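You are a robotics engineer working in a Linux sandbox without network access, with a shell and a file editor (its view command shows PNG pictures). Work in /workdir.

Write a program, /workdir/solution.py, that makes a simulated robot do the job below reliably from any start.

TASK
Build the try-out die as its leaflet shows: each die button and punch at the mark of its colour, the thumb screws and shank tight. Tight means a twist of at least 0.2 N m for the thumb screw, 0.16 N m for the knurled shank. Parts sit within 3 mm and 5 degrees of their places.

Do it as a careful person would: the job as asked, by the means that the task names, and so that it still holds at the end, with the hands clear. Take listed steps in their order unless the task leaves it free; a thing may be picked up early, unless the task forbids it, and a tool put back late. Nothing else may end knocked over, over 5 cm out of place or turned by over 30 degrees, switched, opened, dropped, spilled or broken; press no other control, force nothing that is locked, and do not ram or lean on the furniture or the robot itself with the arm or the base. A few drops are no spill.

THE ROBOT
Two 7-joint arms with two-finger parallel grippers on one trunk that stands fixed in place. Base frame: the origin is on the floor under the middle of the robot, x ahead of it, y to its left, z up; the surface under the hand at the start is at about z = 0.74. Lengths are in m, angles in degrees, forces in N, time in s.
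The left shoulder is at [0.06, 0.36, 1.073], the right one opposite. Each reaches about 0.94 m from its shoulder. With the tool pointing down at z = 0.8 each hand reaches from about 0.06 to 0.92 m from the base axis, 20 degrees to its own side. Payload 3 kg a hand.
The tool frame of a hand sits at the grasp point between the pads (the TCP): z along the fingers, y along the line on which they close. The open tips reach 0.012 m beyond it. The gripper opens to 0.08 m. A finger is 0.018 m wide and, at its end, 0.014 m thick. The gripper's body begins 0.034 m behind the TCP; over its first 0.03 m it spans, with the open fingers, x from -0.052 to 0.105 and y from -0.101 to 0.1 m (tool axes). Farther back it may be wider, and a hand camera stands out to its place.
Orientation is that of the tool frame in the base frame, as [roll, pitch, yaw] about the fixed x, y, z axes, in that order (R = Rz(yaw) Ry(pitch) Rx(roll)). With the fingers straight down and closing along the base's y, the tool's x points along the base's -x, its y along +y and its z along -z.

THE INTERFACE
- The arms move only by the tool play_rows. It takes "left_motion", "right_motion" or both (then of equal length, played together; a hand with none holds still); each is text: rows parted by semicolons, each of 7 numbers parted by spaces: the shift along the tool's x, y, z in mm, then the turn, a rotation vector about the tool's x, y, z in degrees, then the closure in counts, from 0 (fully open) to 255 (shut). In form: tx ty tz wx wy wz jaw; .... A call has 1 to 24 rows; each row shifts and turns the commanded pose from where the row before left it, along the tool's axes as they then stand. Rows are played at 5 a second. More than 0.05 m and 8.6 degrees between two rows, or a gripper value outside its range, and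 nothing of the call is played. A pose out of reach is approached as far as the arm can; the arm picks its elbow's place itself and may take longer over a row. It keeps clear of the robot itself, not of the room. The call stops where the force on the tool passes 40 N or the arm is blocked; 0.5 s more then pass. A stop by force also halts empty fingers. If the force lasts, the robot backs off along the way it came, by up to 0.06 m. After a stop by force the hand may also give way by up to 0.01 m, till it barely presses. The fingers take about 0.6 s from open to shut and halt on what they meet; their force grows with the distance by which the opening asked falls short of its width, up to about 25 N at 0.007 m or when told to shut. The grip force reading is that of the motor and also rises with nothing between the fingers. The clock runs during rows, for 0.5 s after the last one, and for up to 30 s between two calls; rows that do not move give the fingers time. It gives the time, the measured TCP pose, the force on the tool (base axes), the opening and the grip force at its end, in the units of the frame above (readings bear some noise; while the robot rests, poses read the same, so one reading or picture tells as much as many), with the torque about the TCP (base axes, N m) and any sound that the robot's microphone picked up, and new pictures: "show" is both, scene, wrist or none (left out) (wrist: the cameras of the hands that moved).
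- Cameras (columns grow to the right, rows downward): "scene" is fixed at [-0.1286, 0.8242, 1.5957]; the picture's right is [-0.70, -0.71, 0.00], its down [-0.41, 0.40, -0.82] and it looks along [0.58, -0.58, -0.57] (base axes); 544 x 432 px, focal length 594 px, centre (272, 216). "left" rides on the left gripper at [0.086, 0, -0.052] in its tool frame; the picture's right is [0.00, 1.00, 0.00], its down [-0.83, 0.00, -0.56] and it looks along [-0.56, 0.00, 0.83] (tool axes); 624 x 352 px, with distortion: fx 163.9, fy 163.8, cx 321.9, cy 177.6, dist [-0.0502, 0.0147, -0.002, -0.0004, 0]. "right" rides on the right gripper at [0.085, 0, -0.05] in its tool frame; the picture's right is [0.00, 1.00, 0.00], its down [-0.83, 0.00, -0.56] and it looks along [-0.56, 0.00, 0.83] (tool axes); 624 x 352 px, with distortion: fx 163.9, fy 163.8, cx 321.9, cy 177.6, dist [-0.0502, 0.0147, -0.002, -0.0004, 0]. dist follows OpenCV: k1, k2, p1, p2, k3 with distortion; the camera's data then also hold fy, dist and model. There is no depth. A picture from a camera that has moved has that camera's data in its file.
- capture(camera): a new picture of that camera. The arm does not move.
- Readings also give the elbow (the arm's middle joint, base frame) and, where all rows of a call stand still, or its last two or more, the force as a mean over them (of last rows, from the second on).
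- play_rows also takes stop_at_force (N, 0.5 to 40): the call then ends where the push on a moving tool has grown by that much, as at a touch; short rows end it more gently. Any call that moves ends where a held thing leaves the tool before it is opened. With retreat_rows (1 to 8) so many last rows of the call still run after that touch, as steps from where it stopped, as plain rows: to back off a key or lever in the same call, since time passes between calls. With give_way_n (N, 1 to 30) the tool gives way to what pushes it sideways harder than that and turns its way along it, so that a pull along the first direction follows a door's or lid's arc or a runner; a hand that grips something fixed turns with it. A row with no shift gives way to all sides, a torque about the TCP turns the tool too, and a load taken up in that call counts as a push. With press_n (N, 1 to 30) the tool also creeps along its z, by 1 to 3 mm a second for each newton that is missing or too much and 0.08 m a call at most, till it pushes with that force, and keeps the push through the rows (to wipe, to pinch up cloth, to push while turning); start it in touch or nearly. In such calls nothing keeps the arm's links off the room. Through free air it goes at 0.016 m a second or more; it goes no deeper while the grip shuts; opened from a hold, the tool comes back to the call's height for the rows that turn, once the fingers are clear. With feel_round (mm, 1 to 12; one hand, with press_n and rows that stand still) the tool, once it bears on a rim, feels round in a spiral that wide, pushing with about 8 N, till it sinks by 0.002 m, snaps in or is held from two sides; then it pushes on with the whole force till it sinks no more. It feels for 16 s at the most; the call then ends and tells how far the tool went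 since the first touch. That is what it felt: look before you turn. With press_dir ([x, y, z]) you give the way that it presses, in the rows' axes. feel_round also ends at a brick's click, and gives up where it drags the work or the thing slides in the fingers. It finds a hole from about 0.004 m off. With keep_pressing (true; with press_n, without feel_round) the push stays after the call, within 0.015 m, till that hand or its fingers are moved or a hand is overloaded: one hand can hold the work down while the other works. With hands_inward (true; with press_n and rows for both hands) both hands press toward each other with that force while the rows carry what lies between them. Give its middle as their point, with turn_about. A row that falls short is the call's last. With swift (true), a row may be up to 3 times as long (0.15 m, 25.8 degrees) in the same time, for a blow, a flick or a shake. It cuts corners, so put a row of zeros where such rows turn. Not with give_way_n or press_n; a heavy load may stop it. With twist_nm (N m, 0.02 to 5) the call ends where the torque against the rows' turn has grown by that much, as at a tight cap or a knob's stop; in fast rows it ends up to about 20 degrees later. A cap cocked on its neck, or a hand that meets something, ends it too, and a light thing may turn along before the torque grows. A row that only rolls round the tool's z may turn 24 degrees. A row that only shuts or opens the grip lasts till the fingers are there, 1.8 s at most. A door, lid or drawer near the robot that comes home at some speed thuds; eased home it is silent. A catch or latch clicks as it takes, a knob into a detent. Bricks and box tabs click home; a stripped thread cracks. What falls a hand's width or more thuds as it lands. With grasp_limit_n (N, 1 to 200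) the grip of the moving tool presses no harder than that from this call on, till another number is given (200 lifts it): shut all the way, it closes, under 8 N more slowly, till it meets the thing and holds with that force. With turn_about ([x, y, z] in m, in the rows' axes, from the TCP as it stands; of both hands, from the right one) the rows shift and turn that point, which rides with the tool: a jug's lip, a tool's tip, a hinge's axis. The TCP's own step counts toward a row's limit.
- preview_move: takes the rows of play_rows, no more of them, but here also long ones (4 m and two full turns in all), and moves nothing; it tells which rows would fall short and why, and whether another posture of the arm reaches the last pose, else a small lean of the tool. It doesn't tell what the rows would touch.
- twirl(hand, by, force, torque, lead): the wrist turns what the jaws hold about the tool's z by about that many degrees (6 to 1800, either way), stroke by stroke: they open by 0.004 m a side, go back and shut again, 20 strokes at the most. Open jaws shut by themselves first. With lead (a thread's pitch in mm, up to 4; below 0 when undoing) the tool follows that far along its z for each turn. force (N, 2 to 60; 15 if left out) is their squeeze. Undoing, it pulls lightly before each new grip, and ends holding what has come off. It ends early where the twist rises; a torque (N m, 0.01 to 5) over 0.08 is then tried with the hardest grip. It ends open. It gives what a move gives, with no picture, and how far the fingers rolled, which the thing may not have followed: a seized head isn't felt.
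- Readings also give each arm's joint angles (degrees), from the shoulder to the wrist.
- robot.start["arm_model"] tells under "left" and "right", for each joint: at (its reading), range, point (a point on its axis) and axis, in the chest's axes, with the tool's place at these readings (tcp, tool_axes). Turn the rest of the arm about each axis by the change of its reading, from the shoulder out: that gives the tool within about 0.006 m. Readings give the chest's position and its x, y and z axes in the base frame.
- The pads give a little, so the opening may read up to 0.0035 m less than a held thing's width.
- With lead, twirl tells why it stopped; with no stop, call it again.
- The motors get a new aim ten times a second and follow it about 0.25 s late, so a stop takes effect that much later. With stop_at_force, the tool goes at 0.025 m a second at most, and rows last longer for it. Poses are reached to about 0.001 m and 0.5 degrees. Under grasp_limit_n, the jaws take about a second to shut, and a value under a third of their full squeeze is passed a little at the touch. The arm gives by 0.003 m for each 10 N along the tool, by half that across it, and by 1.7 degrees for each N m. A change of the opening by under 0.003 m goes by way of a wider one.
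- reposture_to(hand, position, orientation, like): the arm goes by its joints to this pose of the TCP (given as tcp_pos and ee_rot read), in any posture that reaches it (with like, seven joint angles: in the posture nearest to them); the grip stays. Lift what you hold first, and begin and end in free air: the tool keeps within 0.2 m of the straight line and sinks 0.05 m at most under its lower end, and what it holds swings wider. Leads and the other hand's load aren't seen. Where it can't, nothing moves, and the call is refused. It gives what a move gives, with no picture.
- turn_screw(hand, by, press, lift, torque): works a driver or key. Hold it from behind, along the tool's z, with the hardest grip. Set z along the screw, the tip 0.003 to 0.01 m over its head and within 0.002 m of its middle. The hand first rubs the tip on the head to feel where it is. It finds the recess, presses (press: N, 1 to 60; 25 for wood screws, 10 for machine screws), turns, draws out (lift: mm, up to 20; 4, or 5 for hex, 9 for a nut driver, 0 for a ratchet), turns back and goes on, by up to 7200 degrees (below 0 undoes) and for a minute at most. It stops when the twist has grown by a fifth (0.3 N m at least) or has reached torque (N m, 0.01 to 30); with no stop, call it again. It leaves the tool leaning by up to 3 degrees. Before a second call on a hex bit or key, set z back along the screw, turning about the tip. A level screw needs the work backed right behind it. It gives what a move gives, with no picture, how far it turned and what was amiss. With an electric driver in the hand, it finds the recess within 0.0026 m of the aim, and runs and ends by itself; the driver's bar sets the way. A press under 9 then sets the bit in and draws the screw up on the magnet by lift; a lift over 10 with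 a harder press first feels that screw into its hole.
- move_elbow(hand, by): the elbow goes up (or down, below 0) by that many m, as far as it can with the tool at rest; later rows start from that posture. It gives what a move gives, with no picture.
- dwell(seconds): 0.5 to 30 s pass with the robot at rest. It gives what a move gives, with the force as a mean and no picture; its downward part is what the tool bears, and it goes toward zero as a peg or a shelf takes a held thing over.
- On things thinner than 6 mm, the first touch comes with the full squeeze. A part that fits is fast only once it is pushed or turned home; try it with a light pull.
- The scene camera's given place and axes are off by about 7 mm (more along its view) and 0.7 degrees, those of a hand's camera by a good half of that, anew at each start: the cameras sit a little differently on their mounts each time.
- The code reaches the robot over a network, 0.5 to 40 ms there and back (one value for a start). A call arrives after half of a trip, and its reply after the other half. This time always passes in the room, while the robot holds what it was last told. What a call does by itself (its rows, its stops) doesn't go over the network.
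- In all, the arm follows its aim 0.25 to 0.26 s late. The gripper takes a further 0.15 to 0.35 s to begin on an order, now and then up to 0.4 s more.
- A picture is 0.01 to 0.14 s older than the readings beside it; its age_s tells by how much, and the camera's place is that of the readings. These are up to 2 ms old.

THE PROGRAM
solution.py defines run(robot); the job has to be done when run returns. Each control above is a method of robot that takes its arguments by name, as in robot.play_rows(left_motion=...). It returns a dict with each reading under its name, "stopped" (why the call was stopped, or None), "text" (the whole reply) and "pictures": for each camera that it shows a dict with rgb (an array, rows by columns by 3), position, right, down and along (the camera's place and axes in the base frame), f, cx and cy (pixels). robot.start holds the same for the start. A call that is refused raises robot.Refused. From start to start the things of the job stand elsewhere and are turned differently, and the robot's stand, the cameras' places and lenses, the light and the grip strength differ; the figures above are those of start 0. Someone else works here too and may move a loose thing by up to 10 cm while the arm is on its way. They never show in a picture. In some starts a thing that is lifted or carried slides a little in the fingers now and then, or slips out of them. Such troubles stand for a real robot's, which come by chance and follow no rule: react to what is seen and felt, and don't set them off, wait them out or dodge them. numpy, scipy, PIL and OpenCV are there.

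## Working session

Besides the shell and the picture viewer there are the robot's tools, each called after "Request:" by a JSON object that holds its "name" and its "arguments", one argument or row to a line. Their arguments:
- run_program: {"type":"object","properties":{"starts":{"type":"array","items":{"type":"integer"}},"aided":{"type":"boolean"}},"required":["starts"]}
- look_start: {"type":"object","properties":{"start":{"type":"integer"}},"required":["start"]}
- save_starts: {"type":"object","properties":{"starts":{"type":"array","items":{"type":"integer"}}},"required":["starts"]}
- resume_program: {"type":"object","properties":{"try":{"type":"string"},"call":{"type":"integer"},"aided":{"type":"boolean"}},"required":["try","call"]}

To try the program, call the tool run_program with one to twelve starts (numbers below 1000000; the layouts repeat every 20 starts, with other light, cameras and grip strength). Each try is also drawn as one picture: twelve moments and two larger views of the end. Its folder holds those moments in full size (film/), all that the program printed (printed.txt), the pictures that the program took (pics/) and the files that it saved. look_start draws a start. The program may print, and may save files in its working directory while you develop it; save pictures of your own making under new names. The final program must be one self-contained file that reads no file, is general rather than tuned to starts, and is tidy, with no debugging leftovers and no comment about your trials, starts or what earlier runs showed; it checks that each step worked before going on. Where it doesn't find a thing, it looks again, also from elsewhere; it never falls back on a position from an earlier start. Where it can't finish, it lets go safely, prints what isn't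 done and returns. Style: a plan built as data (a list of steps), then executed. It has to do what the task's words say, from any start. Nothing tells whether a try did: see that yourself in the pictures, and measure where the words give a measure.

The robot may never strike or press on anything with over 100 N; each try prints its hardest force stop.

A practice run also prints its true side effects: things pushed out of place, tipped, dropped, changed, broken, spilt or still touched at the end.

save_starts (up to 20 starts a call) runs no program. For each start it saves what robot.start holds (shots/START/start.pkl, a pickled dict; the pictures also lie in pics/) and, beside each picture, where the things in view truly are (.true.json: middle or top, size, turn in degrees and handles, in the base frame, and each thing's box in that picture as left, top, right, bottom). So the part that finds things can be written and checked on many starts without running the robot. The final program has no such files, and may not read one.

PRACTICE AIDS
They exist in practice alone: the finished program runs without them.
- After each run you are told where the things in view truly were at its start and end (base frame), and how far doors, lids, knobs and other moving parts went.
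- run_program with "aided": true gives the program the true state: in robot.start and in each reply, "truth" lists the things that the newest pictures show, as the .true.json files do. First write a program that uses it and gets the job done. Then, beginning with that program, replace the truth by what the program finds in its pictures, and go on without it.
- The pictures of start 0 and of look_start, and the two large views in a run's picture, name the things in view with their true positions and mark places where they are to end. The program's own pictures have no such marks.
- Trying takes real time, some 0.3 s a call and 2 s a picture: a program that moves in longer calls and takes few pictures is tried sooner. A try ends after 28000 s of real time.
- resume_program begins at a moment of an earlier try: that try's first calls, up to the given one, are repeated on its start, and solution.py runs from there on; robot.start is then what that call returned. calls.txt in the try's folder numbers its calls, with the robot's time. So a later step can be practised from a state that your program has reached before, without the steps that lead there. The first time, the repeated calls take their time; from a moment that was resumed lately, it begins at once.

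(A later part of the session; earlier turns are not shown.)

```bash
cd /workdir && cat src/50_scene.py src/40_arm.py
```

```text
# ------------------------------------------------------------------ what stands where

def resting_poses(kind, place):
    """Rough poses in which a part may rest with its middle or its head at a place."""
    shape = kind.shape
    if kind.is_round:
        ways = [np.eye(4)] + [turn("z", a) @ turn("y", 90) for a in range(0, 180 if kind.ends_alike else 360, 20)]
        ways += [turn("x", 180)] * (not kind.ends_alike)
        ways += [turn("z", a) @ turn("y", lean) for a in range(0, 360, 45) for lean in (50, 120) if not kind.stands]
        anchors, levels = (shape.middle, UP * (shape.high[2] - 4 * MM)), (0, 12 * MM)
    else:
        ways, anchors, levels = [turn("z", a) for a in range(0, 180, 10)], (shape.middle,), (0, 12 * MM, 22 * MM)
    poses = []
    for way, anchor in itertools.product(ways, anchors):
        pose = shifted(way, place - apply(way, anchor))
        lowest = apply(pose, shape.hull)[:, 2].min()
        poses += [pose] + [shifted(pose, UP * (BENCH_Z + level - lowest)) for level in levels]
    return np.array(poses)


def find_bench(views):
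    """The pose, facing the robot, at which the bench covers the most of what looks like it and the least of the room."""
    ticks = np.arange(-100, 101) * 0.015
    grid, patch = lattice(ticks, ticks, [BENCH_Z])[:, :, 0], lattice(ticks[55:-55], ticks[55:-55], [-MM / 2])[:, :, 0]
    backdrops = [Backdrop(view, []) for view in views]
    votes = np.max([[backdrop.evidence(grid, colour)[1] for backdrop in backdrops] for colour in (SLATE, GREEN, BLUE)], 0)
    ayes, noes, options = np.maximum(votes.max(0), 0), np.clip(-votes.sum(0), 0, 1), []
    for spin in (turn("z", angle) for angle in np.arange(-120, 120, 1.5)):
        whole, in_view = (1.0 * (Body(kind, spin).distance(patch) < 0) for kind in (BENCH, BENCH_IN_VIEW))
        scores = (cv2.filter2D(ayes, -1, whole) - cv2.filter2D(noes, -1, in_view)) * (grid @ spin[:3, 0] > 0.4)
        options.append((scores.max(), shifted(spin, grid.reshape(-1, 3)[scores.argmax()])))
    score, pose = max(options, key=lambda option: option[0])
    if score < 400:
        raise Trouble("the bench is not in sight")
    return pose


def find_flat(kind, backdrops, grid):
    """The best pose of a large thing that stands flat at the height of the bench."""
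    places = sightings(kind.colour, backdrops, grid, (6, 6, 0))[:2]
    if not len(places):
        raise Trouble(f"the {kind.name} is not in sight")
    seeds = np.array([frame((*place[:2], BENCH_Z)) @ turn("z", a) for place in places for a in range(0, 360, 10)])
    play = kind.shape.reach / MM / 8
    return best_poses(kind, seeds, freedom(play, play, yaw=6), backdrops, [], 20)[0]


def by_gold_mark(body, backdrops):
    """The body's pose or that pose turned end for end, whichever puts its first mark on something gold."""
    (x0, x1), (y0, y1), (z, _) = body.shape.marks[0]
    patch = lattice(np.linspace(x0 - 3 * MM, x1 + 3 * MM, 9), np.linspace(y0 - 4 * MM, y1 + 4 * MM, 9), [z + MM])

    def warmth(pose):
        points, total = apply(pose, patch[:, :, 0]), 0
        for backdrop in backdrops:
            light = backdrop.view.light_at(backdrop.view.project(points))[backdrop.evidence(points, GOLD)[0]]
            total += np.sum(light[:, 0] > 2 * light[:, 2])
        return total

    return max((body.pose, body.pose @ turn("z", 180)), key=warmth)


def facing(backdrops, place, count=5):
    """The nearest views that have a place in sight."""
    clear = [backdrop for backdrop in backdrops if backdrop.evidence(place[None] + UP * 5 * MM, ORANGE)[1][0]]
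    return sorted(clear or backdrops, key=lambda backdrop: norm(backdrop.eye - place))[:count]


class Scene:
    """All that is known of the room, the tray and board, the die (its shoe first) and the loose parts."""

    def __init__(self, views):
        self.bench = Body(BENCH, find_bench(views))
        self.fixtures, self.die, self.loose = [Body(UNSEEN, self.bench.pose)], [], []

    @property
    def room(self):
        return [self.bench, Body(LEAFLET_STAND, self.bench.pose @ LEAFLET_ON_BENCH), Body(WALLS, self.bench.pose)]

    @property
    def missing(self):
        """How many parts have not been found."""
        return (collections.Counter(PARTS) - collections.Counter(body.kind for body in self.die + self.loose)).total()

    def bodies(self, but=()):
        return [body for body in (*self.room, *self.fixtures, *self.die, *self.loose) if body not in but]

    def from_front_edge(self, points):
        return apply(inverse(self.bench.pose), points)[..., 0] - BENCH.shape.low[0]

    def from_edges(self, points):
        return np.min((BENCH.shape.high - np.abs(apply(inverse(self.bench.pose), points)))[..., :2], -1)

    def grid(self, spacing, heights, place=None, radius=1.0):
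        """Points over the bench, or over the piece of it round a place."""
        middle = np.zeros(3) if place is None else apply(inverse(self.bench.pose), place)
        middle = np.clip(middle, BENCH.shape.low, BENCH.shape.high)
        low, high = np.maximum(middle - radius, BENCH.shape.low), np.minimum(middle + radius, BENCH.shape.high)
        return apply(self.bench.pose, lattice(spread(low[0], high[0], spacing), spread(low[1], high[1], spacing), heights))

    def find_fixtures(self, views):
        """Finds the tray, the board and the shoe, and from them how the cameras sit on the hands."""
        backdrops, found = [Backdrop(view, self.room[:2]) for view in views], []
        for kind in TRAY, BOARD, SHOE:
            body = Body(kind, find_flat(kind, backdrops, self.grid(0.01, [0.015])))
            if kind is BOARD:
                body.pose = body.pose @ turn("z", 90 * (abs(body.pose[:, 0] @ self.bench.pose[:, 0]) < 0.7))
            if kind is SHOE:
                body.pose = by_gold_mark(body, backdrops)
            found.append(body)
            for backdrop in backdrops:
                backdrop.add(body)
        cameras = list(dict.fromkeys(view.camera for view in views))
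        for spans in np.geomspace(8, 1.5, 30), np.geomspace(3, 1.5, 8):
            align([([body], freedom(10, 10, yaw=3)) for body in found], views, [], spans, cameras)
            trays = [Body(TRAY, found[0].pose @ turn("z", angle)) for angle in range(0, 360, 90)]
            found[0] = max(trays, key=lambda tray: agreement([tray], views, []))
        align([([self.bench], freedom(20, 20, yaw=3))], views, found + self.room[1:2], (16, 12, 8, 6, 4, 2))
        self.fixtures, self.die = found[:2], found[2:]

    def find_die(self, views, others=()):
        """Makes the poses of the shoe and of all that is fitted to it agree with new views."""
        shoe, before, others = self.die[0], self.die[0].pose, [*self.bodies(but=self.die), *others]
        if lock_on(self.die, freedom(6, 6, yaw=4), views, others) < 0.45:
            move_together(self.die, before)
            pose = find_flat(SHOE, [Backdrop(view, others) for view in views], self.grid(0.01, [0.02], shoe.middle, 0.2))
            pose = max((pose, pose @ turn("z", 180)), key=lambda pose: pose[:, 0] @ before[:, 0])
            if lock_on(self.die, freedom(6, 6, yaw=4), views, others, [pose]) < 0.4:
                move_together(self.die, before)
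                raise Trouble("the die shoe is not where it was")
        plates = [body for body in self.die if not body.kind.is_round]
        align([([plate], freedom(0.3, 0.3, yaw=0.2)) for plate in plates], views, others + self.die, (2, 1.5, 1.5))

    def confirm_die(self, view, held):
        """Checks in one view, past a part in the hand, that the die stands where it did."""
        plates = [body for body in self.die if not body.kind.is_round]
        others = [*self.bodies(but=self.die), held]
        areas = [coverage(plate.kind, plate.pose[None], [Backdrop(view, [*self.bodies(but=[plate]), held])], plate.middle)
                 for plate in plates]
        score, whole = np.sum(areas, (0, 2))
        if score < -0.2 * whole - 150 * MM ** 2:
            raise Trouble("the die shoe is not where it was")
        align([(self.die, freedom(0.3, 0.3, yaw=0.1))], [view], others, (2, 1.5, 1.5))

    def went_down(self, part, views):
        """Whether a part is where it is expected: neither gone, nor cocked, nor stuck higher up."""
        others = self.bodies(but=[part])
        backdrops = [Backdrop(view, others) for view in views]

        def merit(change):
            trial = Body(part.kind, part.pose @ change)
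            align([([trial], freedom(0.15, 0.15, yaw=0.2))], views, others, (2, 1.5, 1.5))
            area = coverage(part.kind, trial.pose[None], backdrops, part.middle)[0][0]
            return max(area, 0) * agreement([trial], views, others)

        right = [frame(UP * height * MM) for height in (0, 1, 2)]
        wrong = [frame(UP * height * MM) for height in (5, 8, 11, 15, 20)]
        wrong += [frame(UP * 2 * MM) @ turn("z", a) @ turn("y", 16) for a in range(0, 360, 30) if part.kind.is_round]
        is_down = max(map(merit, wrong)) < 1.05 * max(map(merit, right)) + 10 * MM ** 2
        align([([part], freedom(0.3, 0.3, yaw=0.2))], views, others, (2, 1.5, 1.5))
        return is_down and likeness(part, backdrops) > (-0.15 if part.kind.colour == BLACK else 0.15)

    def find_parts(self, views, place=None, radius=1.0):
        """Finds the loose parts anew, all over the bench or round a place."""
        doubted = [part for part in self.loose if place is None or norm((part.middle - place)[:2]) < radius]
        backdrops = [Backdrop(view, self.bodies(but=doubted)) for view in views]
        self.loose = [part for part in self.loose if part not in doubted]
        grid = self.grid(4 * MM, np.arange(6, 126, 6) * MM, place, radius + 0.02)
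        unfitted = collections.Counter(PARTS) - collections.Counter(body.kind for body in self.die)
        for colour in sorted({kind.colour for kind in unfitted}):
            kinds = [kind for kind in unfitted.elements() if kind.colour == colour]
            places = (sightings(colour, backdrops, grid, (1, 1, 1)) if kinds[0].is_round
                      else sightings(colour, backdrops, grid[::3, ::3], (2, 2, 1)))
            self.find_colour(kinds, places, backdrops, doubted)
        for part in doubted:
            if (sum(other.kind is part.kind for other in self.loose) < unfitted[part.kind] and likeness(part, backdrops) > -0.1
                    and all(norm(part.middle - other.middle) > 15 * MM for other in self.loose)):
                self.loose.append(part)

    def find_colour(self, kinds, places, backdrops, former):
        """Explains the sightings of one colour by parts of these kinds, the part that explains the most first."""
        def merit(part, near, place, support):
            return plausibility(part.kind, part.pose[None], near, place, support)[0]

        offers, bodies = [], self.bodies()
        for place, kind in itertools.product(places[:2 * len(kinds) + 1], dict.fromkeys(kinds)):
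            near = facing(backdrops, place)
            support = [body for body in bodies if body.distance(place) < 2 * kind.shape.reach + 0.02] or [self.bench]
            free = freedom(5, 5, 4, 15, 15, 15) if kind.is_round else freedom(15, 15, 4, 2, 2, 6)
            poses = best_poses(kind, resting_poses(kind, place), free, near, support)[:3]
            poses += [part.pose for part in former if part.kind is kind and part.distance(place) < 0.01]
            offers += [(Body(kind, pose), near, place, support) for pose in poses]
        while offers := [offer for offer in offers if offer[0].kind in kinds and is_there(*offer[:2]) and merit(*offer) > 0]:
            favourite, near, *where = max(offers, key=lambda offer: merit(*offer))
            rivals = [part for part, *_ in offers if norm(part.middle - favourite.middle) < 0.025
                      and merit(part, near, *where) > 0.65 * merit(favourite, near, *where)]
            views = [backdrop.view for backdrop in near]
            shares = {part: self.sharpen(part, views) for part in rivals}
            part = max(rivals, key=lambda part: merit(part, near, *where) * shares[part])
            offers = [offer for offer in offers if offer[0] not in rivals]
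            is_extra = sum(other.kind is part.kind for other in self.die + self.loose) >= PARTS.count(part.kind)
            if shares[part] > (0.5 if is_extra else 0.25):
                if len(part.shape.marks):
                    part.pose = by_gold_mark(part, near)
                kinds.remove(part.kind)
                self.loose.append(part)
                for backdrop in backdrops:
                    backdrop.add(part)

    def sharpen(self, part, views):
        """Lays a part's edges on those in the views and sets it on what bears it. Gives the agreement."""
        others, about_middle = self.bodies(but=[part]), frame(part.shape.middle)
        if not part.kind.is_round:
            lock_on([part], freedom(4, 4, 1, 1, 1, 2), views, others)
        align([([part], freedom(1, 1, 1, 3, 3, 3))], views, others, (3, 2, 2, 1.5, 1.5))
        if part.kind.ends_alike and part.tilt > 90:
            part.pose = part.pose @ about_middle @ turn("x", 180) @ inverse(about_middle)
        if np.radians(part.tilt) * part.shape.reach < (1.5 * MM if part.kind.stands else 0.8 * MM):
            part.pose = frame(part.middle) @ turn("z", heading(part.pose[:, 0])) @ inverse(about_middle)
        poses = np.array([shifted(part.pose, UP * height) for height in np.linspace(4 * MM, -4 * MM, 21)])
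        gaps = np.min([body.gaps(part.shape, poses, MM) for body in others], 0)
        if borne := np.argmax(gaps < min(gaps[0], 0) - 0.2 * MM):
            part.pose = poses[borne - 1]
        align([([part], freedom(1, 1, yaw=2))], views, others, (2, 1.5, 1.5))
        return agreement([part], views, others)


# ------------------------------------------------------------------ the arms

class Trouble(Exception):
    """Something did not go as it should; the step may be tried again."""


class Linkage:
    """The joints of one arm."""

    def __init__(self, model, chest):
        self.zero = np.array(model["at"])
        self.low, self.high = np.transpose(model["range"])
        self.pivots = apply(chest, model["point"])
        self.axes = unit(np.array(model["axis"])) @ chest[:3, :3].T
        self.tool = chest @ frame(model["tcp"], Rotation.from_matrix(np.transpose(model["tool_axes"])).as_matrix())
        self.shoulder = self.pivots[0]

    def forward(self, joints):
        """For each row of joint angles: the tool's pose, and the pivots and axes of the joints."""
        motion, pivots, axes = np.tile(np.eye(4), (len(joints), 1, 1)), [], []
        for pivot, axis, angles in zip(self.pivots, self.axes, np.radians(joints - self.zero).T):
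            pivots.append(motion[:, :3, :3] @ pivot + motion[:, :3, 3])
            axes.append(motion[:, :3, :3] @ axis)
            motion[:, :3, :3] = motion[:, :3, :3] @ Rotation.from_rotvec(np.outer(angles, axis)).as_matrix()
            motion[:, :3, 3] = pivots[-1] - motion[:, :3, :3] @ pivot
        return motion @ self.tool, np.stack(pivots, 1), np.stack(axes, 1)

    def solve(self, poses):
        """For each tool pose: joint angles with the elbow up, and by how many degrees they are within limits."""
        poses = np.array(poses)
        joints = np.tile(self.zero, (len(poses), 1))
        for round_ in range(28):
            now, pivots, axes = self.forward(joints)
            along = now[:, :3, 2]
            twist = np.arctan2(np.sum(now[:, :3, 1] * poses[:, :3, 0] - now[:, :3, 0] * poses[:, :3, 1], 1),
                               np.sum(now[:, :3, :2] * poses[:, :3, :2], (1, 2)))
            error = np.c_[4 * (poses - now)[:, :3, 3], np.cross(along, poses[:, :3, 2]) + along * twist[:, None]]
            effect = np.concatenate([4 * np.cross(axes, now[:, None, :3, 3] - pivots), axes], 2)
            ease = np.radians(-joints) * [0, 0, 0.5, 0, 0.1, 0, 0] * (round_ < 20)
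            ease[:, 6] = twist * np.sum(along * axes[:, 6], 1)
            error -= np.einsum("njk,nj->nk", effect, ease)
            push = np.linalg.solve(effect.transpose(0, 2, 1) @ effect + 0.004 * np.eye(6), error[..., None])
            step = (effect @ push)[..., 0]
            joints = joints + np.degrees(ease + step / np.maximum(1, norm(step) / 0.35)[:, None])
        middle = (self.low + self.high) / 2
        joints = middle + wrapped(joints - middle)
        slack = np.minimum(np.minimum(joints - self.low, self.high - joints).min(1), np.abs(joints[:, 3]) - 38)
        return joints, np.where(norm(error) < 0.01, slack, -90)


class Arm:
    """One arm: what it last read, what it holds, and its moves."""

    def __init__(self, robot, name):
        start = robot.start
        self.robot, self.name = robot, name
        self.linkage = Linkage(start["arm_model"][name], frame(start["chest position"], np.transpose(start["chest axes"])))
        self.rest = frame(self.linkage.shoulder * (1, 1.1, 1) + (0.3, 0, 0)) @ DOWN
        self.opening = OPEN
        self.load = None  # the body in the fingers, with its pose in the tool's frame
        self.snags = []   # the grasps that have failed
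        self.read(start)
        self.camera = Camera(start["pictures"][name], self.pose)

    def read(self, reply):
        def reading(key):
            return np.array(reply[f"{self.name}_{key}"])

        self.pose = frame(reading("tcp_pos"), Rotation.from_euler("xyz", reading("ee_rot"), degrees=True).as_matrix())
        self.width, self.joints, self.stopped = float(reading("grip_width")), reading("joint angles"), reply["stopped"]
        if self.load and self.is_shut:
            raise Trouble(f"the {self.load.kind.name} slipped out of the fingers")
        return reply

    def distance(self, points):
        return norm((points - self.linkage.shoulder)[..., :2])

    @property
    def is_shut(self):
        return self.width < 2.5 * MM

    @property
    def held(self):
        return Body(self.load.kind, self.pose @ self.load.pose)

    @property
    def at_rest(self):
        return mismatch(self.pose, self.rest) < 0.03

    def play(self, poses, **options):
        """Goes through these poses, one to a row, till a call is stopped."""
        jaw = round(255 * (1 - self.opening / OPEN))
        steps = [step_between(np.eye(4), inverse(a) @ b) for a, b in zip([self.pose, *poses], poses)]
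        rows = [" ".join(f"{value:.3f}" for value in (*step[:3] / MM, *np.degrees(step[3:]))) + f" {jaw}" for step in steps]
        for first in range(0, len(rows), 24):
            self.read(self.robot.play_rows(**{f"{self.name}_motion": ";".join(rows[first:first + 24])}, **options))
            if self.stopped:
                return

    def move(self, *targets, pace=0.03, **options):
        """Goes along straight lines through these poses, by at most `pace` metres in a row."""
        self.play(along_lines([self.pose, *targets], pace, 8), **options)

    def settle(self, target, within=0.5 * MM):
        """Goes to a pose close by, and takes up what the joints have left over."""
        for _ in range(4):
            if mismatch(self.pose, target) > within:
                self.move(target, pace=5 * MM, stop_at_force=10)
                if self.stopped:
                    return

    def raise_elbow(self):
        """Brings the elbow back up, where the plans take it to be."""
        joints, slack = self.linkage.solve([self.pose])
        now, wanted = self.linkage.forward(np.vstack([self.joints, joints]))[1][:, 3, 2]
        if slack[0] > 0 and wanted - now > 0.015:
            self.read(self.robot.move_elbow(hand=self.name, by=float(wanted - now)))

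    def untwist(self):
        """At rest, brings the joints back to the posture that the plans take them to have."""
        angles = Rotation.from_matrix(self.rest[:3, :3]).as_euler("xyz", degrees=True)
        self.read(self.robot.reposture_to(hand=self.name, position=self.rest[:3, 3].tolist(), orientation=angles.tolist(),
                                          like=self.linkage.solve([self.rest])[0][0].tolist()))

    def grip(self, opening):
        if opening != self.opening:
            self.opening = opening
            self.play([self.pose])

    def twirl(self, torque, lead):
        """Turns what is between the fingers in, by three turns at most. Gives the twist that ended it, if one did."""
        self.read(self.robot.twirl(hand=self.name, by=1080, force=15, torque=torque, lead=lead))
        slipping = re.search(r"at about ([\d.]+) N m", self.stopped or "")
        return float(slipping[1]) if slipping else torque * ("torque asked" in (self.stopped or ""))

    def look(self):
        self.read(self.robot.dwell(seconds=0.5))
        return View(self.robot.capture(camera=self.name)["pictures"][self.name], self.camera, self.pose, self.width)
```

```bash
cd /workdir && cat src/60_planning.py
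```

```text
# ------------------------------------------------------------------ choosing grips, views and ways

BLOCKED = 100.0  # the cost of what cannot be done
DICE = np.random.default_rng(0)
SPINS = np.array([turn("z", angle) for angle in range(0, 360, 15)])


def cheapest(costs, further_costs):
    """The least total cost and its index. The further costs are dear to work out, so only those that matter are."""
    order, best = np.argsort(costs), (BLOCKED, 0)
    for first in range(0, len(order), 48):
        indices = order[first:first + 48]
        if costs[indices[0]] >= min(best[0] - 0.1, BLOCKED):
            break
        best = min(best, *zip(costs[indices] + further_costs(indices), indices))
    return best


def hand(opening, caution=1.0, closing=0.0):
    """The pieces of a hand in the tool's frame, each with the room that it wants."""
    jaws = fingers(round(opening / MM), round(closing / MM))
    return [(Body(jaws, np.eye(4)), 5 * MM * caution), (Body(PALM, np.eye(4)), 10 * MM * caution)]


def crowding(pieces, poses, bodies, leaving=False):
    """For each pose: what it costs that the pieces which ride on it come near the bodies.

    When leaving, nothing is too near that is no nearer than at the first pose.
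    """
    costs = np.zeros(len(poses))
    for body, (piece, room) in itertools.product(bodies, pieces):
        free = costs < BLOCKED
        if not free.any():
            break
        gaps = body.gaps(piece.shape, poses[free] @ piece.pose, room)
        least = min(room / 8, 1.25 * MM, gaps[0] - MM / 2 if leaving else room)
        costs[free] += 3 * (1 - np.maximum(gaps, 0) / room) ** 2 + (5 if body.movable else BLOCKED) * (gaps < least)
    return costs


def strain(arm, poses, bodies):
    """For each tool pose: what it costs that a joint comes near its limit, or the wrist or forearm near the bodies."""
    joints, slack = arm.linkage.solve(poses)
    _, pivots, axes = arm.linkage.forward(joints)
    elbow, wrist, across = pivots[:, 3], pivots[:, 5], 0.06 * axes[:, 5]
    balls = np.stack([wrist + share * (elbow - wrist) + side * across for share in (0, 0.3, 0.6) for side in (-1, 1)], 1)
    gaps = np.min([body.distance(balls, 0.1).min(1) for body in bodies], 0) - 0.06
    return (3 * np.maximum(1 - slack / 25, 0) ** 2 + 3 * (1 - gaps / 0.04) ** 2 + BLOCKED * ((slack < 4) | (gaps < 0)))


def trouble_at(arm, pieces, poses, bodies, leaving=False):
    costs = crowding(pieces, poses, bodies, leaving)
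    if np.any(costs < BLOCKED):
        costs[costs < BLOCKED] += strain(arm, poses[costs < BLOCKED], bodies)
    return costs


def trouble_along(arm, pieces, poses, shifts, bodies):
    """For each pose: the worst trouble at any of these shifts from it."""
    costs = np.zeros(len(poses))
    for shift in shifts:
        free = costs < BLOCKED
        costs[free] = np.maximum(costs[free], trouble_at(arm, pieces, shifted(poses[free], shift), bodies))
    return costs


def lean_cost(poses):
    lean = np.degrees(np.arccos(np.clip(-poses[:, 2, 2], -1, 1)))
    return lean / 40 + BLOCKED * (lean > 95)


def route(arm, target, scene):
    """Knots for a clear way to a pose, with the wrist turning the way round that it can go."""
    start, bodies = arm.pose, scene.bodies()
    shares = np.linspace(0, 1, 7)[:, None]
    tools = arm.linkage.forward(arm.joints + shares * (arm.linkage.solve([target])[0] - arm.joints))[0]
    tools[0], tools[-1] = start, target
    if np.degrees(norm(step_between(tools[3], nudged(start, step_between(start, target) / 2))[3:])) < 25:
        tools = [nudged(start, step_between(start, target) * share) for share in shares]
    pieces = hand(max(arm.width, arm.opening), 3) + ([(arm.load, 15 * MM)] if arm.load else [])
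    options, inward, direct = [], scene.bench.pose[:3, 0], np.array([start[:3, 3], target[:3, 3]])
    depths, level = np.maximum(scene.from_front_edge(direct), 0), direct * (1, 1, 0) + UP * direct[:, 2].max()
    usual = [ends + np.outer(np.clip(depths, *lane) - depths, inward)
             for lane in ((0, 1), (0, 0.17), (0, 0.08), (0.12, 1))
             for ends in [direct] + [level + UP * rise for rise in (0, 0.02, 0.045, 0.07, 0.1, 0.15)]]
    swerves = DICE.uniform((-0.25, -0.12, 0), (0.04, 0.12, 0.2), (150, 2, 3)) @ scene.bench.pose[:3, :3].T
    for extra, ends in [(0, ends) for ends in usual] + [(12, direct + swerve) for swerve in swerves]:
        cost = extra + 5 * norm(np.diff([direct[0], *ends, direct[1]], axis=0)).sum()
        if arm.load:
            cost += 10 * (ends[:, 2].mean() - BENCH_Z)
            cost += 300 * norm(ends[1] - ends[0]) * np.maximum(0.12 - scene.from_front_edge(ends), 0).mean()
        if all(abs(cost - option[0]) > 1e-6 for option in options):
            knots = [frame(place, tool[:3, :3]) for place, tool in zip(ends[0] + shares * (ends[1] - ends[0]), tools)]
            options.append((cost, knots + [target]))
    best = BLOCKED, None
    for cost, knots in sorted(options, key=lambda option: option[0]):
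        if cost < best[0]:
            troubles = trouble_at(arm, pieces, np.array([start, *along_lines([start, *knots], 0.012, 6)]), bodies, True)
            troubles = np.maximum(troubles[2:-1] - min(troubles[0], troubles[-1], 3), 0)
            best = min(best, (cost + troubles.max(initial=0) + troubles.sum() / 2, knots), key=lambda option: option[0])
    if best[1] is None:
        raise Trouble(f"the {arm.name} hand finds no clear way")
    return best[1]


def viewpoint(arm, place, scene, earlier):
    """A tool pose from which the camera sees a place close up, and from another side than in the earlier views."""
    offsets = lattice((-0.03, 0.02, 0.07), (-0.07, 0, 0.07), (0.05, 0.07, 0.09, 0.115, 0.15, 0.2)).reshape(-1, 3)
    turns = np.concatenate([SPINS @ DOWN @ turn("y", lean) for lean in (0, -25, 25)])
    poses = shifted(turns[:, None] @ np.array([frame(-offset) for offset in offsets]), place).reshape(-1, 4, 4)
    eye = arm.camera.mount[:3, 3]
    sights, bodies = apply(poses, [eye])[:, 0] - place, scene.bodies()
    costs = norm(sights) / 0.04 + 2 * lean_cost(poses) + norm(poses[:, :3, 0] - arm.pose[:3, 0])
    costs += DICE.uniform(0, 0.5, len(poses))
    costs += 4 * np.tile(fingers(round(arm.opening / MM)).shape.hit(eye, offsets - eye, 12 * MM) < 1, len(turns))
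    for body in bodies:
        if body.distance(place) > 3 * MM:
            costs += 4 * (body.hit(place, unit(sights), 2 * MM) < norm(sights))
    for view in earlier:
        costs += 6 * np.maximum(1 - norm(unit(sights) - unit(view.eye - place)) / 0.7, 0)
    bodies.insert(0, Body(CLUTTER, scene.bench.pose))
    cost, index = cheapest(costs, lambda indices: trouble_at(arm, hand(arm.opening, 3), poses[indices], bodies))
    if cost >= BLOCKED:
        raise Trouble(f"the {arm.name} hand finds no place to look from")
    return poses[index]


@functools.cache
def holds(kind):
    """The ways to hold a part: its poses in the tool's frame, the widths between the pads, and the costs."""
    shape, found = kind.shape, []
    layers = shape.rounds[:, 2:] * (1, 1, 2) if kind.is_round else [(*shape.boxes[0, 2], shape.size[1])]
    pitches, depths = range(-170, 181, 10) if kind.is_round else range(-30, 31, 10), np.array([0, 3, 5, 7, 8.5, 10]) * MM
    for height, pitch, depth in itertools.product(np.array(kind.grips) * MM, pitches, depths):
        low, high, width = next(layer for layer in layers if layer[0] < height < layer[1])
        pose = frame(UP * depth) @ turn("y", pitch) @ DOWN @ frame(-UP * height)
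        x, _, z = apply(pose, lattice(np.linspace(-3, 3, 7) * MM, [0], spread(low, high, MM / 2)).reshape(-1, 3)).T
        on_pad = (np.abs(x) < 9 * MM) & (z > -7 * MM) & (z < 12 * MM)
        share, hull = on_pad.mean() * max((high - low) / (13 * MM), 1), apply(pose, shape.hull)
        if (share > 0.28 and PALM.shape.distance(hull).min() > 3 * MM
                and fingers(round(width / MM) + 1).shape.distance(hull).min() > 0):
            shallowness = 6 * max(1 - share, 0) + 200 * max(z[on_pad].min() + 2 * MM, 0)
            found.append((pose, width, shallowness + 30 * abs(shape.high[2] - 6 * MM - height) * kind.is_round))
    if kind.is_round:
        for aside, depth, end in itertools.product((-6, 0, 6), (3, 6, 8.5, 10, 11.5), (-90, 90)):
            pose = frame((aside * MM, 0, depth * MM)) @ DOWN @ turn("x", end) @ frame(-shape.middle)
            found.append((pose, shape.size[2], 3 + (depth + abs(aside)) / 4))
    if len(shape.marks):
        found += [(pose @ turn("z", 180), width, cost) for pose, width, cost in found]
    return [np.array(column) for column in zip(*found)]


def likenesses(kind):
    """The turns that leave a part as it was."""
    turns = SPINS if kind.is_round else SPINS[:1] if len(kind.shape.marks) else SPINS[::12]
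    over = frame(kind.shape.middle) @ turn("y", 180) @ frame(-kind.shape.middle)
    return np.concatenate([turns, over @ turns]) if kind.ends_alike else turns


@dataclasses.dataclass
class Target:
    """Where a part may be put: its poses, what each costs, how far it slides in and how far it may be let fall."""

    poses: np.ndarray
    costs: np.ndarray
    slide: float = 0.0
    fall: float = 0.0

    @classmethod
    def at(cls, part, slide, fall):
        poses = part.pose @ likenesses(part.kind)
        return cls(poses, np.zeros(len(poses)), slide, fall)


def plan_release(arm, hold, width, target, bodies):
    """The cheapest way to put down what is held so: the cost, which pose, and how far above it is let go."""
    falls = np.unique(np.linspace(0, target.fall, 5 + int(target.fall / 0.012)))
    tools = target.poses @ inverse(hold)
    poses = np.concatenate([shifted(tools, UP * fall) for fall in falls])
    costs = np.add.outer(2 * falls / (target.fall + 5 * MM), target.costs + lean_cost(tools)).ravel()
    pieces = hand(width + 10 * MM, 1, 9 * MM)

    def further_costs(indices):
        totals = trouble_at(arm, pieces, poses[indices], bodies)
        free = totals < BLOCKED
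        totals[free] += trouble_at(arm, pieces, shifted(tools[indices[free] % len(tools)], UP * (target.slide + 0.025)), bodies)
        return totals

    cost, index = cheapest(costs, further_costs)
    return cost, index % len(tools), falls[index // len(tools)]


def sweep(pose, shifts):
    """Poses on the way from a pose through these shifts from it."""
    return np.array([pose, *along_lines([pose, *(shifted(pose, shift) for shift in shifts)], 6 * MM, 8)])


def ways_in_and_out(arm, grasp, load, opening, bodies):
    """The cost, and the shifts from a grasp by which the open hand comes and by which it leaves with the part.

    The way is straight up where that is clear, else out from under what is over it.
    """
    resting = Body(load.kind, grasp @ load.pose)
    gaps = {body: body.gaps(resting.shape, resting.pose[None], 0.02)[0] for body in bodies}
    near = [body for body in bodies if gaps[body] < 0.02]
    heights = np.arange(0.03, 0.1, 0.01)
    lifted = crowding([(load, 10 * MM)], np.array([shifted(grasp, UP * height) for height in heights]), near)
    rise = UP * heights[np.argmin(lifted + 20 * heights)]
    directions = (turn("z", heading(grasp[:3, 1])) @ SPINS[::3])[:, :3, 0]
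    sideways = [UP * 5 * MM + direction * run for run in (0.015, 0.035, 0.06) for direction in directions]
    for cost, way_out in [(0, [rise])] + [(1 + 20 * norm(side), [UP * 5 * MM, side, side + rise]) for side in sideways]:
        poses = sweep(grasp, way_out)
        poses[:, 2, 3] = np.maximum(poses[:, 2, 3], grasp[2, 3] + 4 * MM)
        if (all(body.movable or body.gaps(load.shape, poses @ load.pose, MM).min() > min(gaps[body], 0) - 1.5 * MM
                for body in bodies) and crowding(hand(opening), poses, bodies).max() < BLOCKED):
            for way_in in [rise], way_out:
                if crowding(hand(opening), sweep(grasp, way_in), [resting, *bodies]).max() < BLOCKED:
                    return cost + trouble_at(arm, hand(opening), poses[-1:], bodies)[0], way_in, way_out
    return BLOCKED, [], []


@dataclasses.dataclass
class Transfer:
    """How a part is to be taken up and where it is to go; with no target, how it is to be pushed."""

    cost: float = BLOCKED
    arm: Arm = None
    grasp: np.ndarray = None  # the tool's pose
    hold: np.ndarray = None   # the part's pose in the tool's frame
    width: float = 0.0
    opening: float = 0.0
    way_in: list = None       # shifts from the grasp, the nearest first
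    way_out: list = None
    target: Target = None


def grasps_of(part):
    """The tool poses in which a part can be gripped where it is, which hold each one gives, and the costs."""
    turns, (poses, _, costs) = likenesses(part.kind), holds(part.kind)
    if part.kind.is_round and 3 < part.tilt < 177:
        turns = turn("z", heading(part.pose[2])) @ np.concatenate([turns, turns @ turn("z", 7.5)])
    grasps = (part.pose @ turns[:, None] @ inverse(poses)).reshape(-1, 4, 4)
    ways, slopes = np.arange(len(grasps)) % len(poses), np.abs(grasps[:, 2, 1])
    return grasps, ways, costs[ways] + lean_cost(grasps) + 6 * slopes + BLOCKED * (slopes > 0.6)


def plan_transfer(arms, part, target, bodies):
    """The cheapest way to take a part from where it is to a target."""
    (poses, widths, _), (grasps, ways, costs), best = holds(part.kind), grasps_of(part), Transfer()
    for snag in (snag for arm in arms for snag in arm.snags):
        costs += 8 * np.maximum(1 - norm(((grasps - snag) * (0.5, 0.5, 0.5, 20)).reshape(-1, 16)), 0)
    least = np.array([np.min(target.costs + lean_cost(target.poses @ inverse(hold))) for hold in poses])
    release_cost = functools.cache(lambda arm, way: plan_release(arm, poses[way], widths[way], target, bodies)[0])
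    lifts_tried = 0

    def worth_trying():
        """The cost under which an option may still win; the longer the search, the more it has to promise."""
        effort = release_cost.cache_info().currsize / 25 * (best.cost < BLOCKED) + (lifts_tried / 30) ** 3
        return best.cost - 0.3 - effort

    order = np.argsort(costs + least[ways])
    arms = [arm for arm in arms if max(arm.distance(part.middle), arm.distance(target.poses[:, :3, 3]).min()) < 0.92]
    for indices, arm in itertools.product(np.split(order, range(200, len(order), 200)), arms):
        indices = indices[costs[indices] + least[ways[indices]] < worth_trying()]
        options = []
        for width, (closing, extra) in itertools.product(np.unique(widths[ways[indices]]), ((14 * MM, 0), (7 * MM, 0.8))):
            some = indices[widths[ways[indices]] == width]
            totals = costs[some] + extra + trouble_at(arm, hand(width + closing, 1, closing), grasps[some], bodies)
            options += zip(totals, some, itertools.repeat(width + closing))
        for cost, index, opening in sorted(options):
            way = ways[index]
            if cost + least[way] < worth_trying() and cost + release_cost(arm, way) < best.cost - 0.1:
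                lifts_tried += 1
                lift_cost, *paths = ways_in_and_out(arm, grasps[index], Body(part.kind, poses[way]), opening, bodies)
                if (total := cost + release_cost(arm, way) + lift_cost) < best.cost:
                    best = Transfer(total, arm, grasps[index], poses[way], widths[way], opening, *paths, target)
    return best


def plan_best(arms, part, goals, bodies):
    """The cheapest transfer to one of several targets, each given with what it costs in itself."""
    best = Transfer()
    for extra, target in goals:
        if extra + 3 < best.cost:
            transfer = plan_transfer(arms, part, target, bodies)
            best = min(best, dataclasses.replace(transfer, cost=transfer.cost + extra), key=lambda option: option.cost)
    return best


def in_the_way(transfer, parts):
    """Those of the parts that the hand would meet in a transfer."""
    poses = np.concatenate([sweep(transfer.grasp, shifts) for shifts in (transfer.way_in, transfer.way_out)])
    pieces = hand(transfer.opening, 1, transfer.opening - transfer.width)
    return [part for part in parts if crowding(pieces, poses, [part]).max() > 2.5]


def resting_places(part, scene, avoid=()):
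    """Targets at which a part can be put down in the open, well away from the parts to avoid."""
    kind, tray, bodies = part.kind, scene.fixtures[0], scene.bodies(but=[part])
    on_tray = lattice(spread(-85, 85, 20), spread(-105, 105, 20), [12]).reshape(-1, 3)
    spots = np.vstack([scene.grid(0.02, [0]).reshape(-1, 3), apply(tray.pose, np.vstack([on_tray, TRAY_TOPS]) * MM)])
    inside, height = scene.from_edges(spots), spots[:, 2] - BENCH_Z

    def room(above):
        """How far each spot is from the nearest thing that rises by more than this over it."""
        nearest = np.full(len(spots), 0.12)
        for body in bodies:
            for point in body.hull:
                nearest = np.where(point[2] > spots[:, 2] + above, np.minimum(nearest, norm((spots - point)[:, :2])), nearest)
            nearest[body.distance(spots + UP * above) < 0] = 0
        return nearest

    foot_room, away = room(3 * MM), norm((spots - part.middle)[:, :2])
    costs = 40 * np.maximum(0.06 - foot_room, 0) + 30 * (0.12 - room(0.04)) + DICE.uniform(0, 0.5, len(spots))
    costs += 2 * norm(spots - scene.die[0].middle) + 2 * away
    costs += BLOCKED * ((foot_room < kind.shape.reach + 5 * MM) | (away < 0.02))
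    costs += sum(60 * np.maximum(0.14 - norm(spots - other.middle), 0) for other in avoid)

    def target(way, extra, groups):
        chosen = [index for group in groups for index in np.argsort(costs + BLOCKED * ~group)[:3] if group[index]]
        base = shifted(way, -apply(way, kind.shape.middle) * (1, 1, 0) - UP * apply(way, kind.shape.hull)[:, 2].min())
        turns = SPINS @ base if abs(way[2, 2]) > 0.9 else (SPINS[::2, None] @ base @ SPINS[::6]).reshape(-1, 4, 4)
        rolls_off = 3 * np.abs(turns[:, :3, 2] @ scene.bench.pose[:3, 1])
        return Target(np.concatenate([shifted(turns, spots[index]) for index in chosen]),
                      np.add.outer(costs[chosen] + extra, rolls_off).ravel())

    if kind.stands:
        yield target(np.eye(4), 0, [(inside > 0.06) & (height < 0.02), (inside > 0.025) & (inside < 0.06), height > 0.02])
    else:
        holes, depth = HOLDERS[kind is SCREW]
        empty = [place for place in apply(tray.pose, np.array(holes) * MM)
                 if all(norm((other.middle - place)[:2]) > 0.02 for other in scene.loose)]
        if empty and (part.tilt > 5 or avoid):
            poses = np.concatenate([shifted(SPINS, place) for place in empty])
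            nearness = sum(10 * np.maximum(0.14 - norm(poses[:, :3, 3] - other.middle), 0) for other in avoid)
            yield Target(poses, np.ones(len(poses)) + nearness, depth * MM, 12 * MM)
    in_front = (inside > 0.05) & (scene.from_front_edge(spots) < 0.15) & (height < 0.02)
    if kind.is_round:
        yield target(turn("y", 90), 4, [in_front & (inside < 0.075), in_front & (inside > 0.075)])
    if part.tilt > 135:
        yield target(DOWN, 12, [in_front])


def awkwardness(part, shifts, bodies):
    """For each shift of a part: how hard it would then be to grip from above."""
    grasps, ways, costs = grasps_of(part)
    widths = holds(part.kind)[1][ways]
    handy = (costs < BLOCKED) & (lean_cost(grasps) < 0.6) & (np.abs(grasps[:, 2, 1]) < 0.1)
    handy &= apply(grasps, fingers(20).shape.hull[::5])[..., 2].min(1) > part.hull[:, 2].min() + 1.5 * MM
    crown = apply(shifts, part.hull[::4] * (1, 1, 0) + UP * (part.hull[:, 2].min() + 0.045))
    outcomes = 14 - 100 * np.min([body.distance(crown, 0.08) for body in bodies if body.kind is not BENCH], 0).mean(1)
    for width in np.unique(widths[handy]):
        some = grasps[handy & (widths == width)]
        some = some[np.argsort(DICE.uniform(0, 6 * MM, len(some)) - some[:, 2, 3])[:12]]
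        tried = crowding(hand(width + 8 * MM, 2), (shifts[:, None] @ some).reshape(-1, 4, 4), bodies)
        outcomes = np.minimum(outcomes, tried.reshape(len(shifts), -1).min(1) + 100 * (width - widths[handy].min()))
    return outcomes


def plan_push(arms, part, scene, bodies):
    """The cheapest way to push a part, with the shut fingers, to where it is easier to grip."""
    (foot, top), runs, best = np.sort(part.hull[:, 2])[[0, -1]], np.arange(0.015, 0.15, 0.015), Transfer()
    lengthwise = turn("z", heading(part.pose[:3, 2 * part.kind.is_round]))
    turns = np.concatenate([lengthwise @ SPINS @ DOWN @ turn("y", lean) for lean in (0, -22, 22, -38, 38)])
    levels = foot + 3 * MM, max(top - 8 * MM, foot + 4 * MM)
    tools, levels, offsets = map(np.array, zip(*itertools.product(turns @ frame(-UP * 12 * MM), levels, (0, -0.4, 0.4))))
    tips = apply(tools, fingers(0).shape.hull[fingers(0).shape.hull[:, 2] > 0])
    tools[:, :3, 3] += part.middle * (1, 1, 0) + np.outer(levels - tips[..., 2].min(1), UP)
    for way, across in (lengthwise @ SPINS[::1 if part.kind.is_round else 12])[:, :3, :2].transpose(0, 2, 1):
        shifts, breadth = np.array([frame(way * run) for run in runs]), np.ptp(part.hull @ across)
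        clear = [body.gaps(part.shape, shifts @ shifted(part.pose, UP * 3 * MM), MM) > 0 for body in bodies]
        clear.append(scene.from_edges(part.middle + shifts[:, :3, 3]) > min(scene.from_edges(part.middle) - 5 * MM, 0.05))
        if not len(shifts := shifts[np.cumprod(np.all(clear, 0)) > 0]):
            continue
        outcomes = awkwardness(part, shifts, bodies) + 8 * runs[:len(shifts)]
        faced = np.abs((part.hull - part.middle) @ across - breadth * offsets[:, None]) < 12 * MM
        faced &= part.hull[:, 2] > levels[:, None] - MM
        backs = np.min(np.where(faced, (part.hull - part.middle) @ way, -part.shape.size.min() / 2), 1)
        starts = tools.copy()
        starts[:, :3, 3] += np.outer(backs - np.max(tips @ way, 1) - 4 * MM, way) + np.outer(breadth * offsets, across)
        costs = lean_cost(starts) + 4 * np.abs(starts[:, :3, 0] @ way * (starts[:, :3, 1] @ way)) + 100 * (levels - foot)
        costs += 2 * abs(way @ lengthwise[:3, 1]) + DICE.uniform(0, 1)
        costs += (offsets != 0) * (3 if part.kind.is_round and breadth > 0.03 else BLOCKED)
        costs[costs < BLOCKED] += crowding(hand(0), starts[costs < BLOCKED], [part])
        for arm, choice in itertools.product(arms, {np.argmin(outcomes), np.argmax(outcomes < 6), 0}):
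            shift = way * (runs[choice] + 4 * MM)
            if outcomes[choice] + costs.min() < best.cost and arm.distance(part.middle) < 0.9:
                cost, index = cheapest(costs + outcomes[choice], lambda indices: trouble_along(
                    arm, hand(0), starts[indices], (*np.linspace(0 * shift, shift, 5), UP * 0.04), bodies))
                if cost < best.cost:
                    best = Transfer(cost, arm, starts[index], way_in=[UP * 0.04], way_out=[shift])
    return best


def plan_drag(arms, scene):
    """The post by which the shoe is best drawn, and the shift; None where it stands well enough."""
    shoe, others = scene.die[0], scene.bodies(but=[scene.bench, *scene.die])
    posts = np.outer(POSTS, (MM, 0, 0))

    def stretch(arm, points):
        return (np.maximum(arm.distance(points) - 0.68, 0) / 0.05) ** 2

    def unhandiness(poses):
        tops = apply(poses, posts)
        reach = [np.min([stretch(arm, part.middle) + stretch(arm, tops if part.kind.is_round else poses[:, None, :3, 3]).max(1)
                         for arm in arms], 0) for part in scene.loose]
        aside = (np.maximum(np.abs(scene.from_front_edge(tops) - 0.12).max(1) - 0.025, 0) / 0.025) ** 2
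        rooms = [0.11 if body in scene.loose and (body.tilt > 10 or not body.kind.is_round) else 0.05 for body in others]
        crowded = [((room - body.gaps(SHOE.shape, poses, room)) / 0.035) ** 2 for body, room in zip(others, rooms)]
        return np.mean(reach, 0) + aside + np.sum(crowded, 0)

    best = unhandiness(shoe.pose[None])[0] - 0.6, None
    least_gaps = [body.gaps(SHOE.shape, shoe.pose[None], 0.016)[0] - MM for body in others]
    for post, spin in itertools.product(posts, SPINS):
        poses, stride = [shoe.pose], spin[:3, 0] * 0.015
        for _ in range(10):
            lever, top = poses[-1][:3, :3] @ post, apply(poses[-1], post)
            swivel = np.degrees(np.cross(lever, stride)[2] / (lever @ lever + SHOE_DRAG_RADIUS ** 2))
            poses.append(frame(top + stride) @ turn("z", swivel) @ frame(-top) @ poses[-1])
        poses = np.array(poses[1:])
        clear = [body.gaps(SHOE.shape, poses, 0.016) > gap for body, gap in zip(others, least_gaps)]
        clear.append(apply(inverse(scene.bench.pose) @ poses, SHOE.shape.hull)[..., 0].min(1) > BENCH.shape.low[0] - 5 * MM)
        for count, cost in enumerate(unhandiness(poses)[np.cumprod(np.all(clear, 0)) > 0], 1):
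            best = min(best, (cost + 0.06 * count, (post, stride * count)), key=lambda option: option[0])
    return best[1]
```

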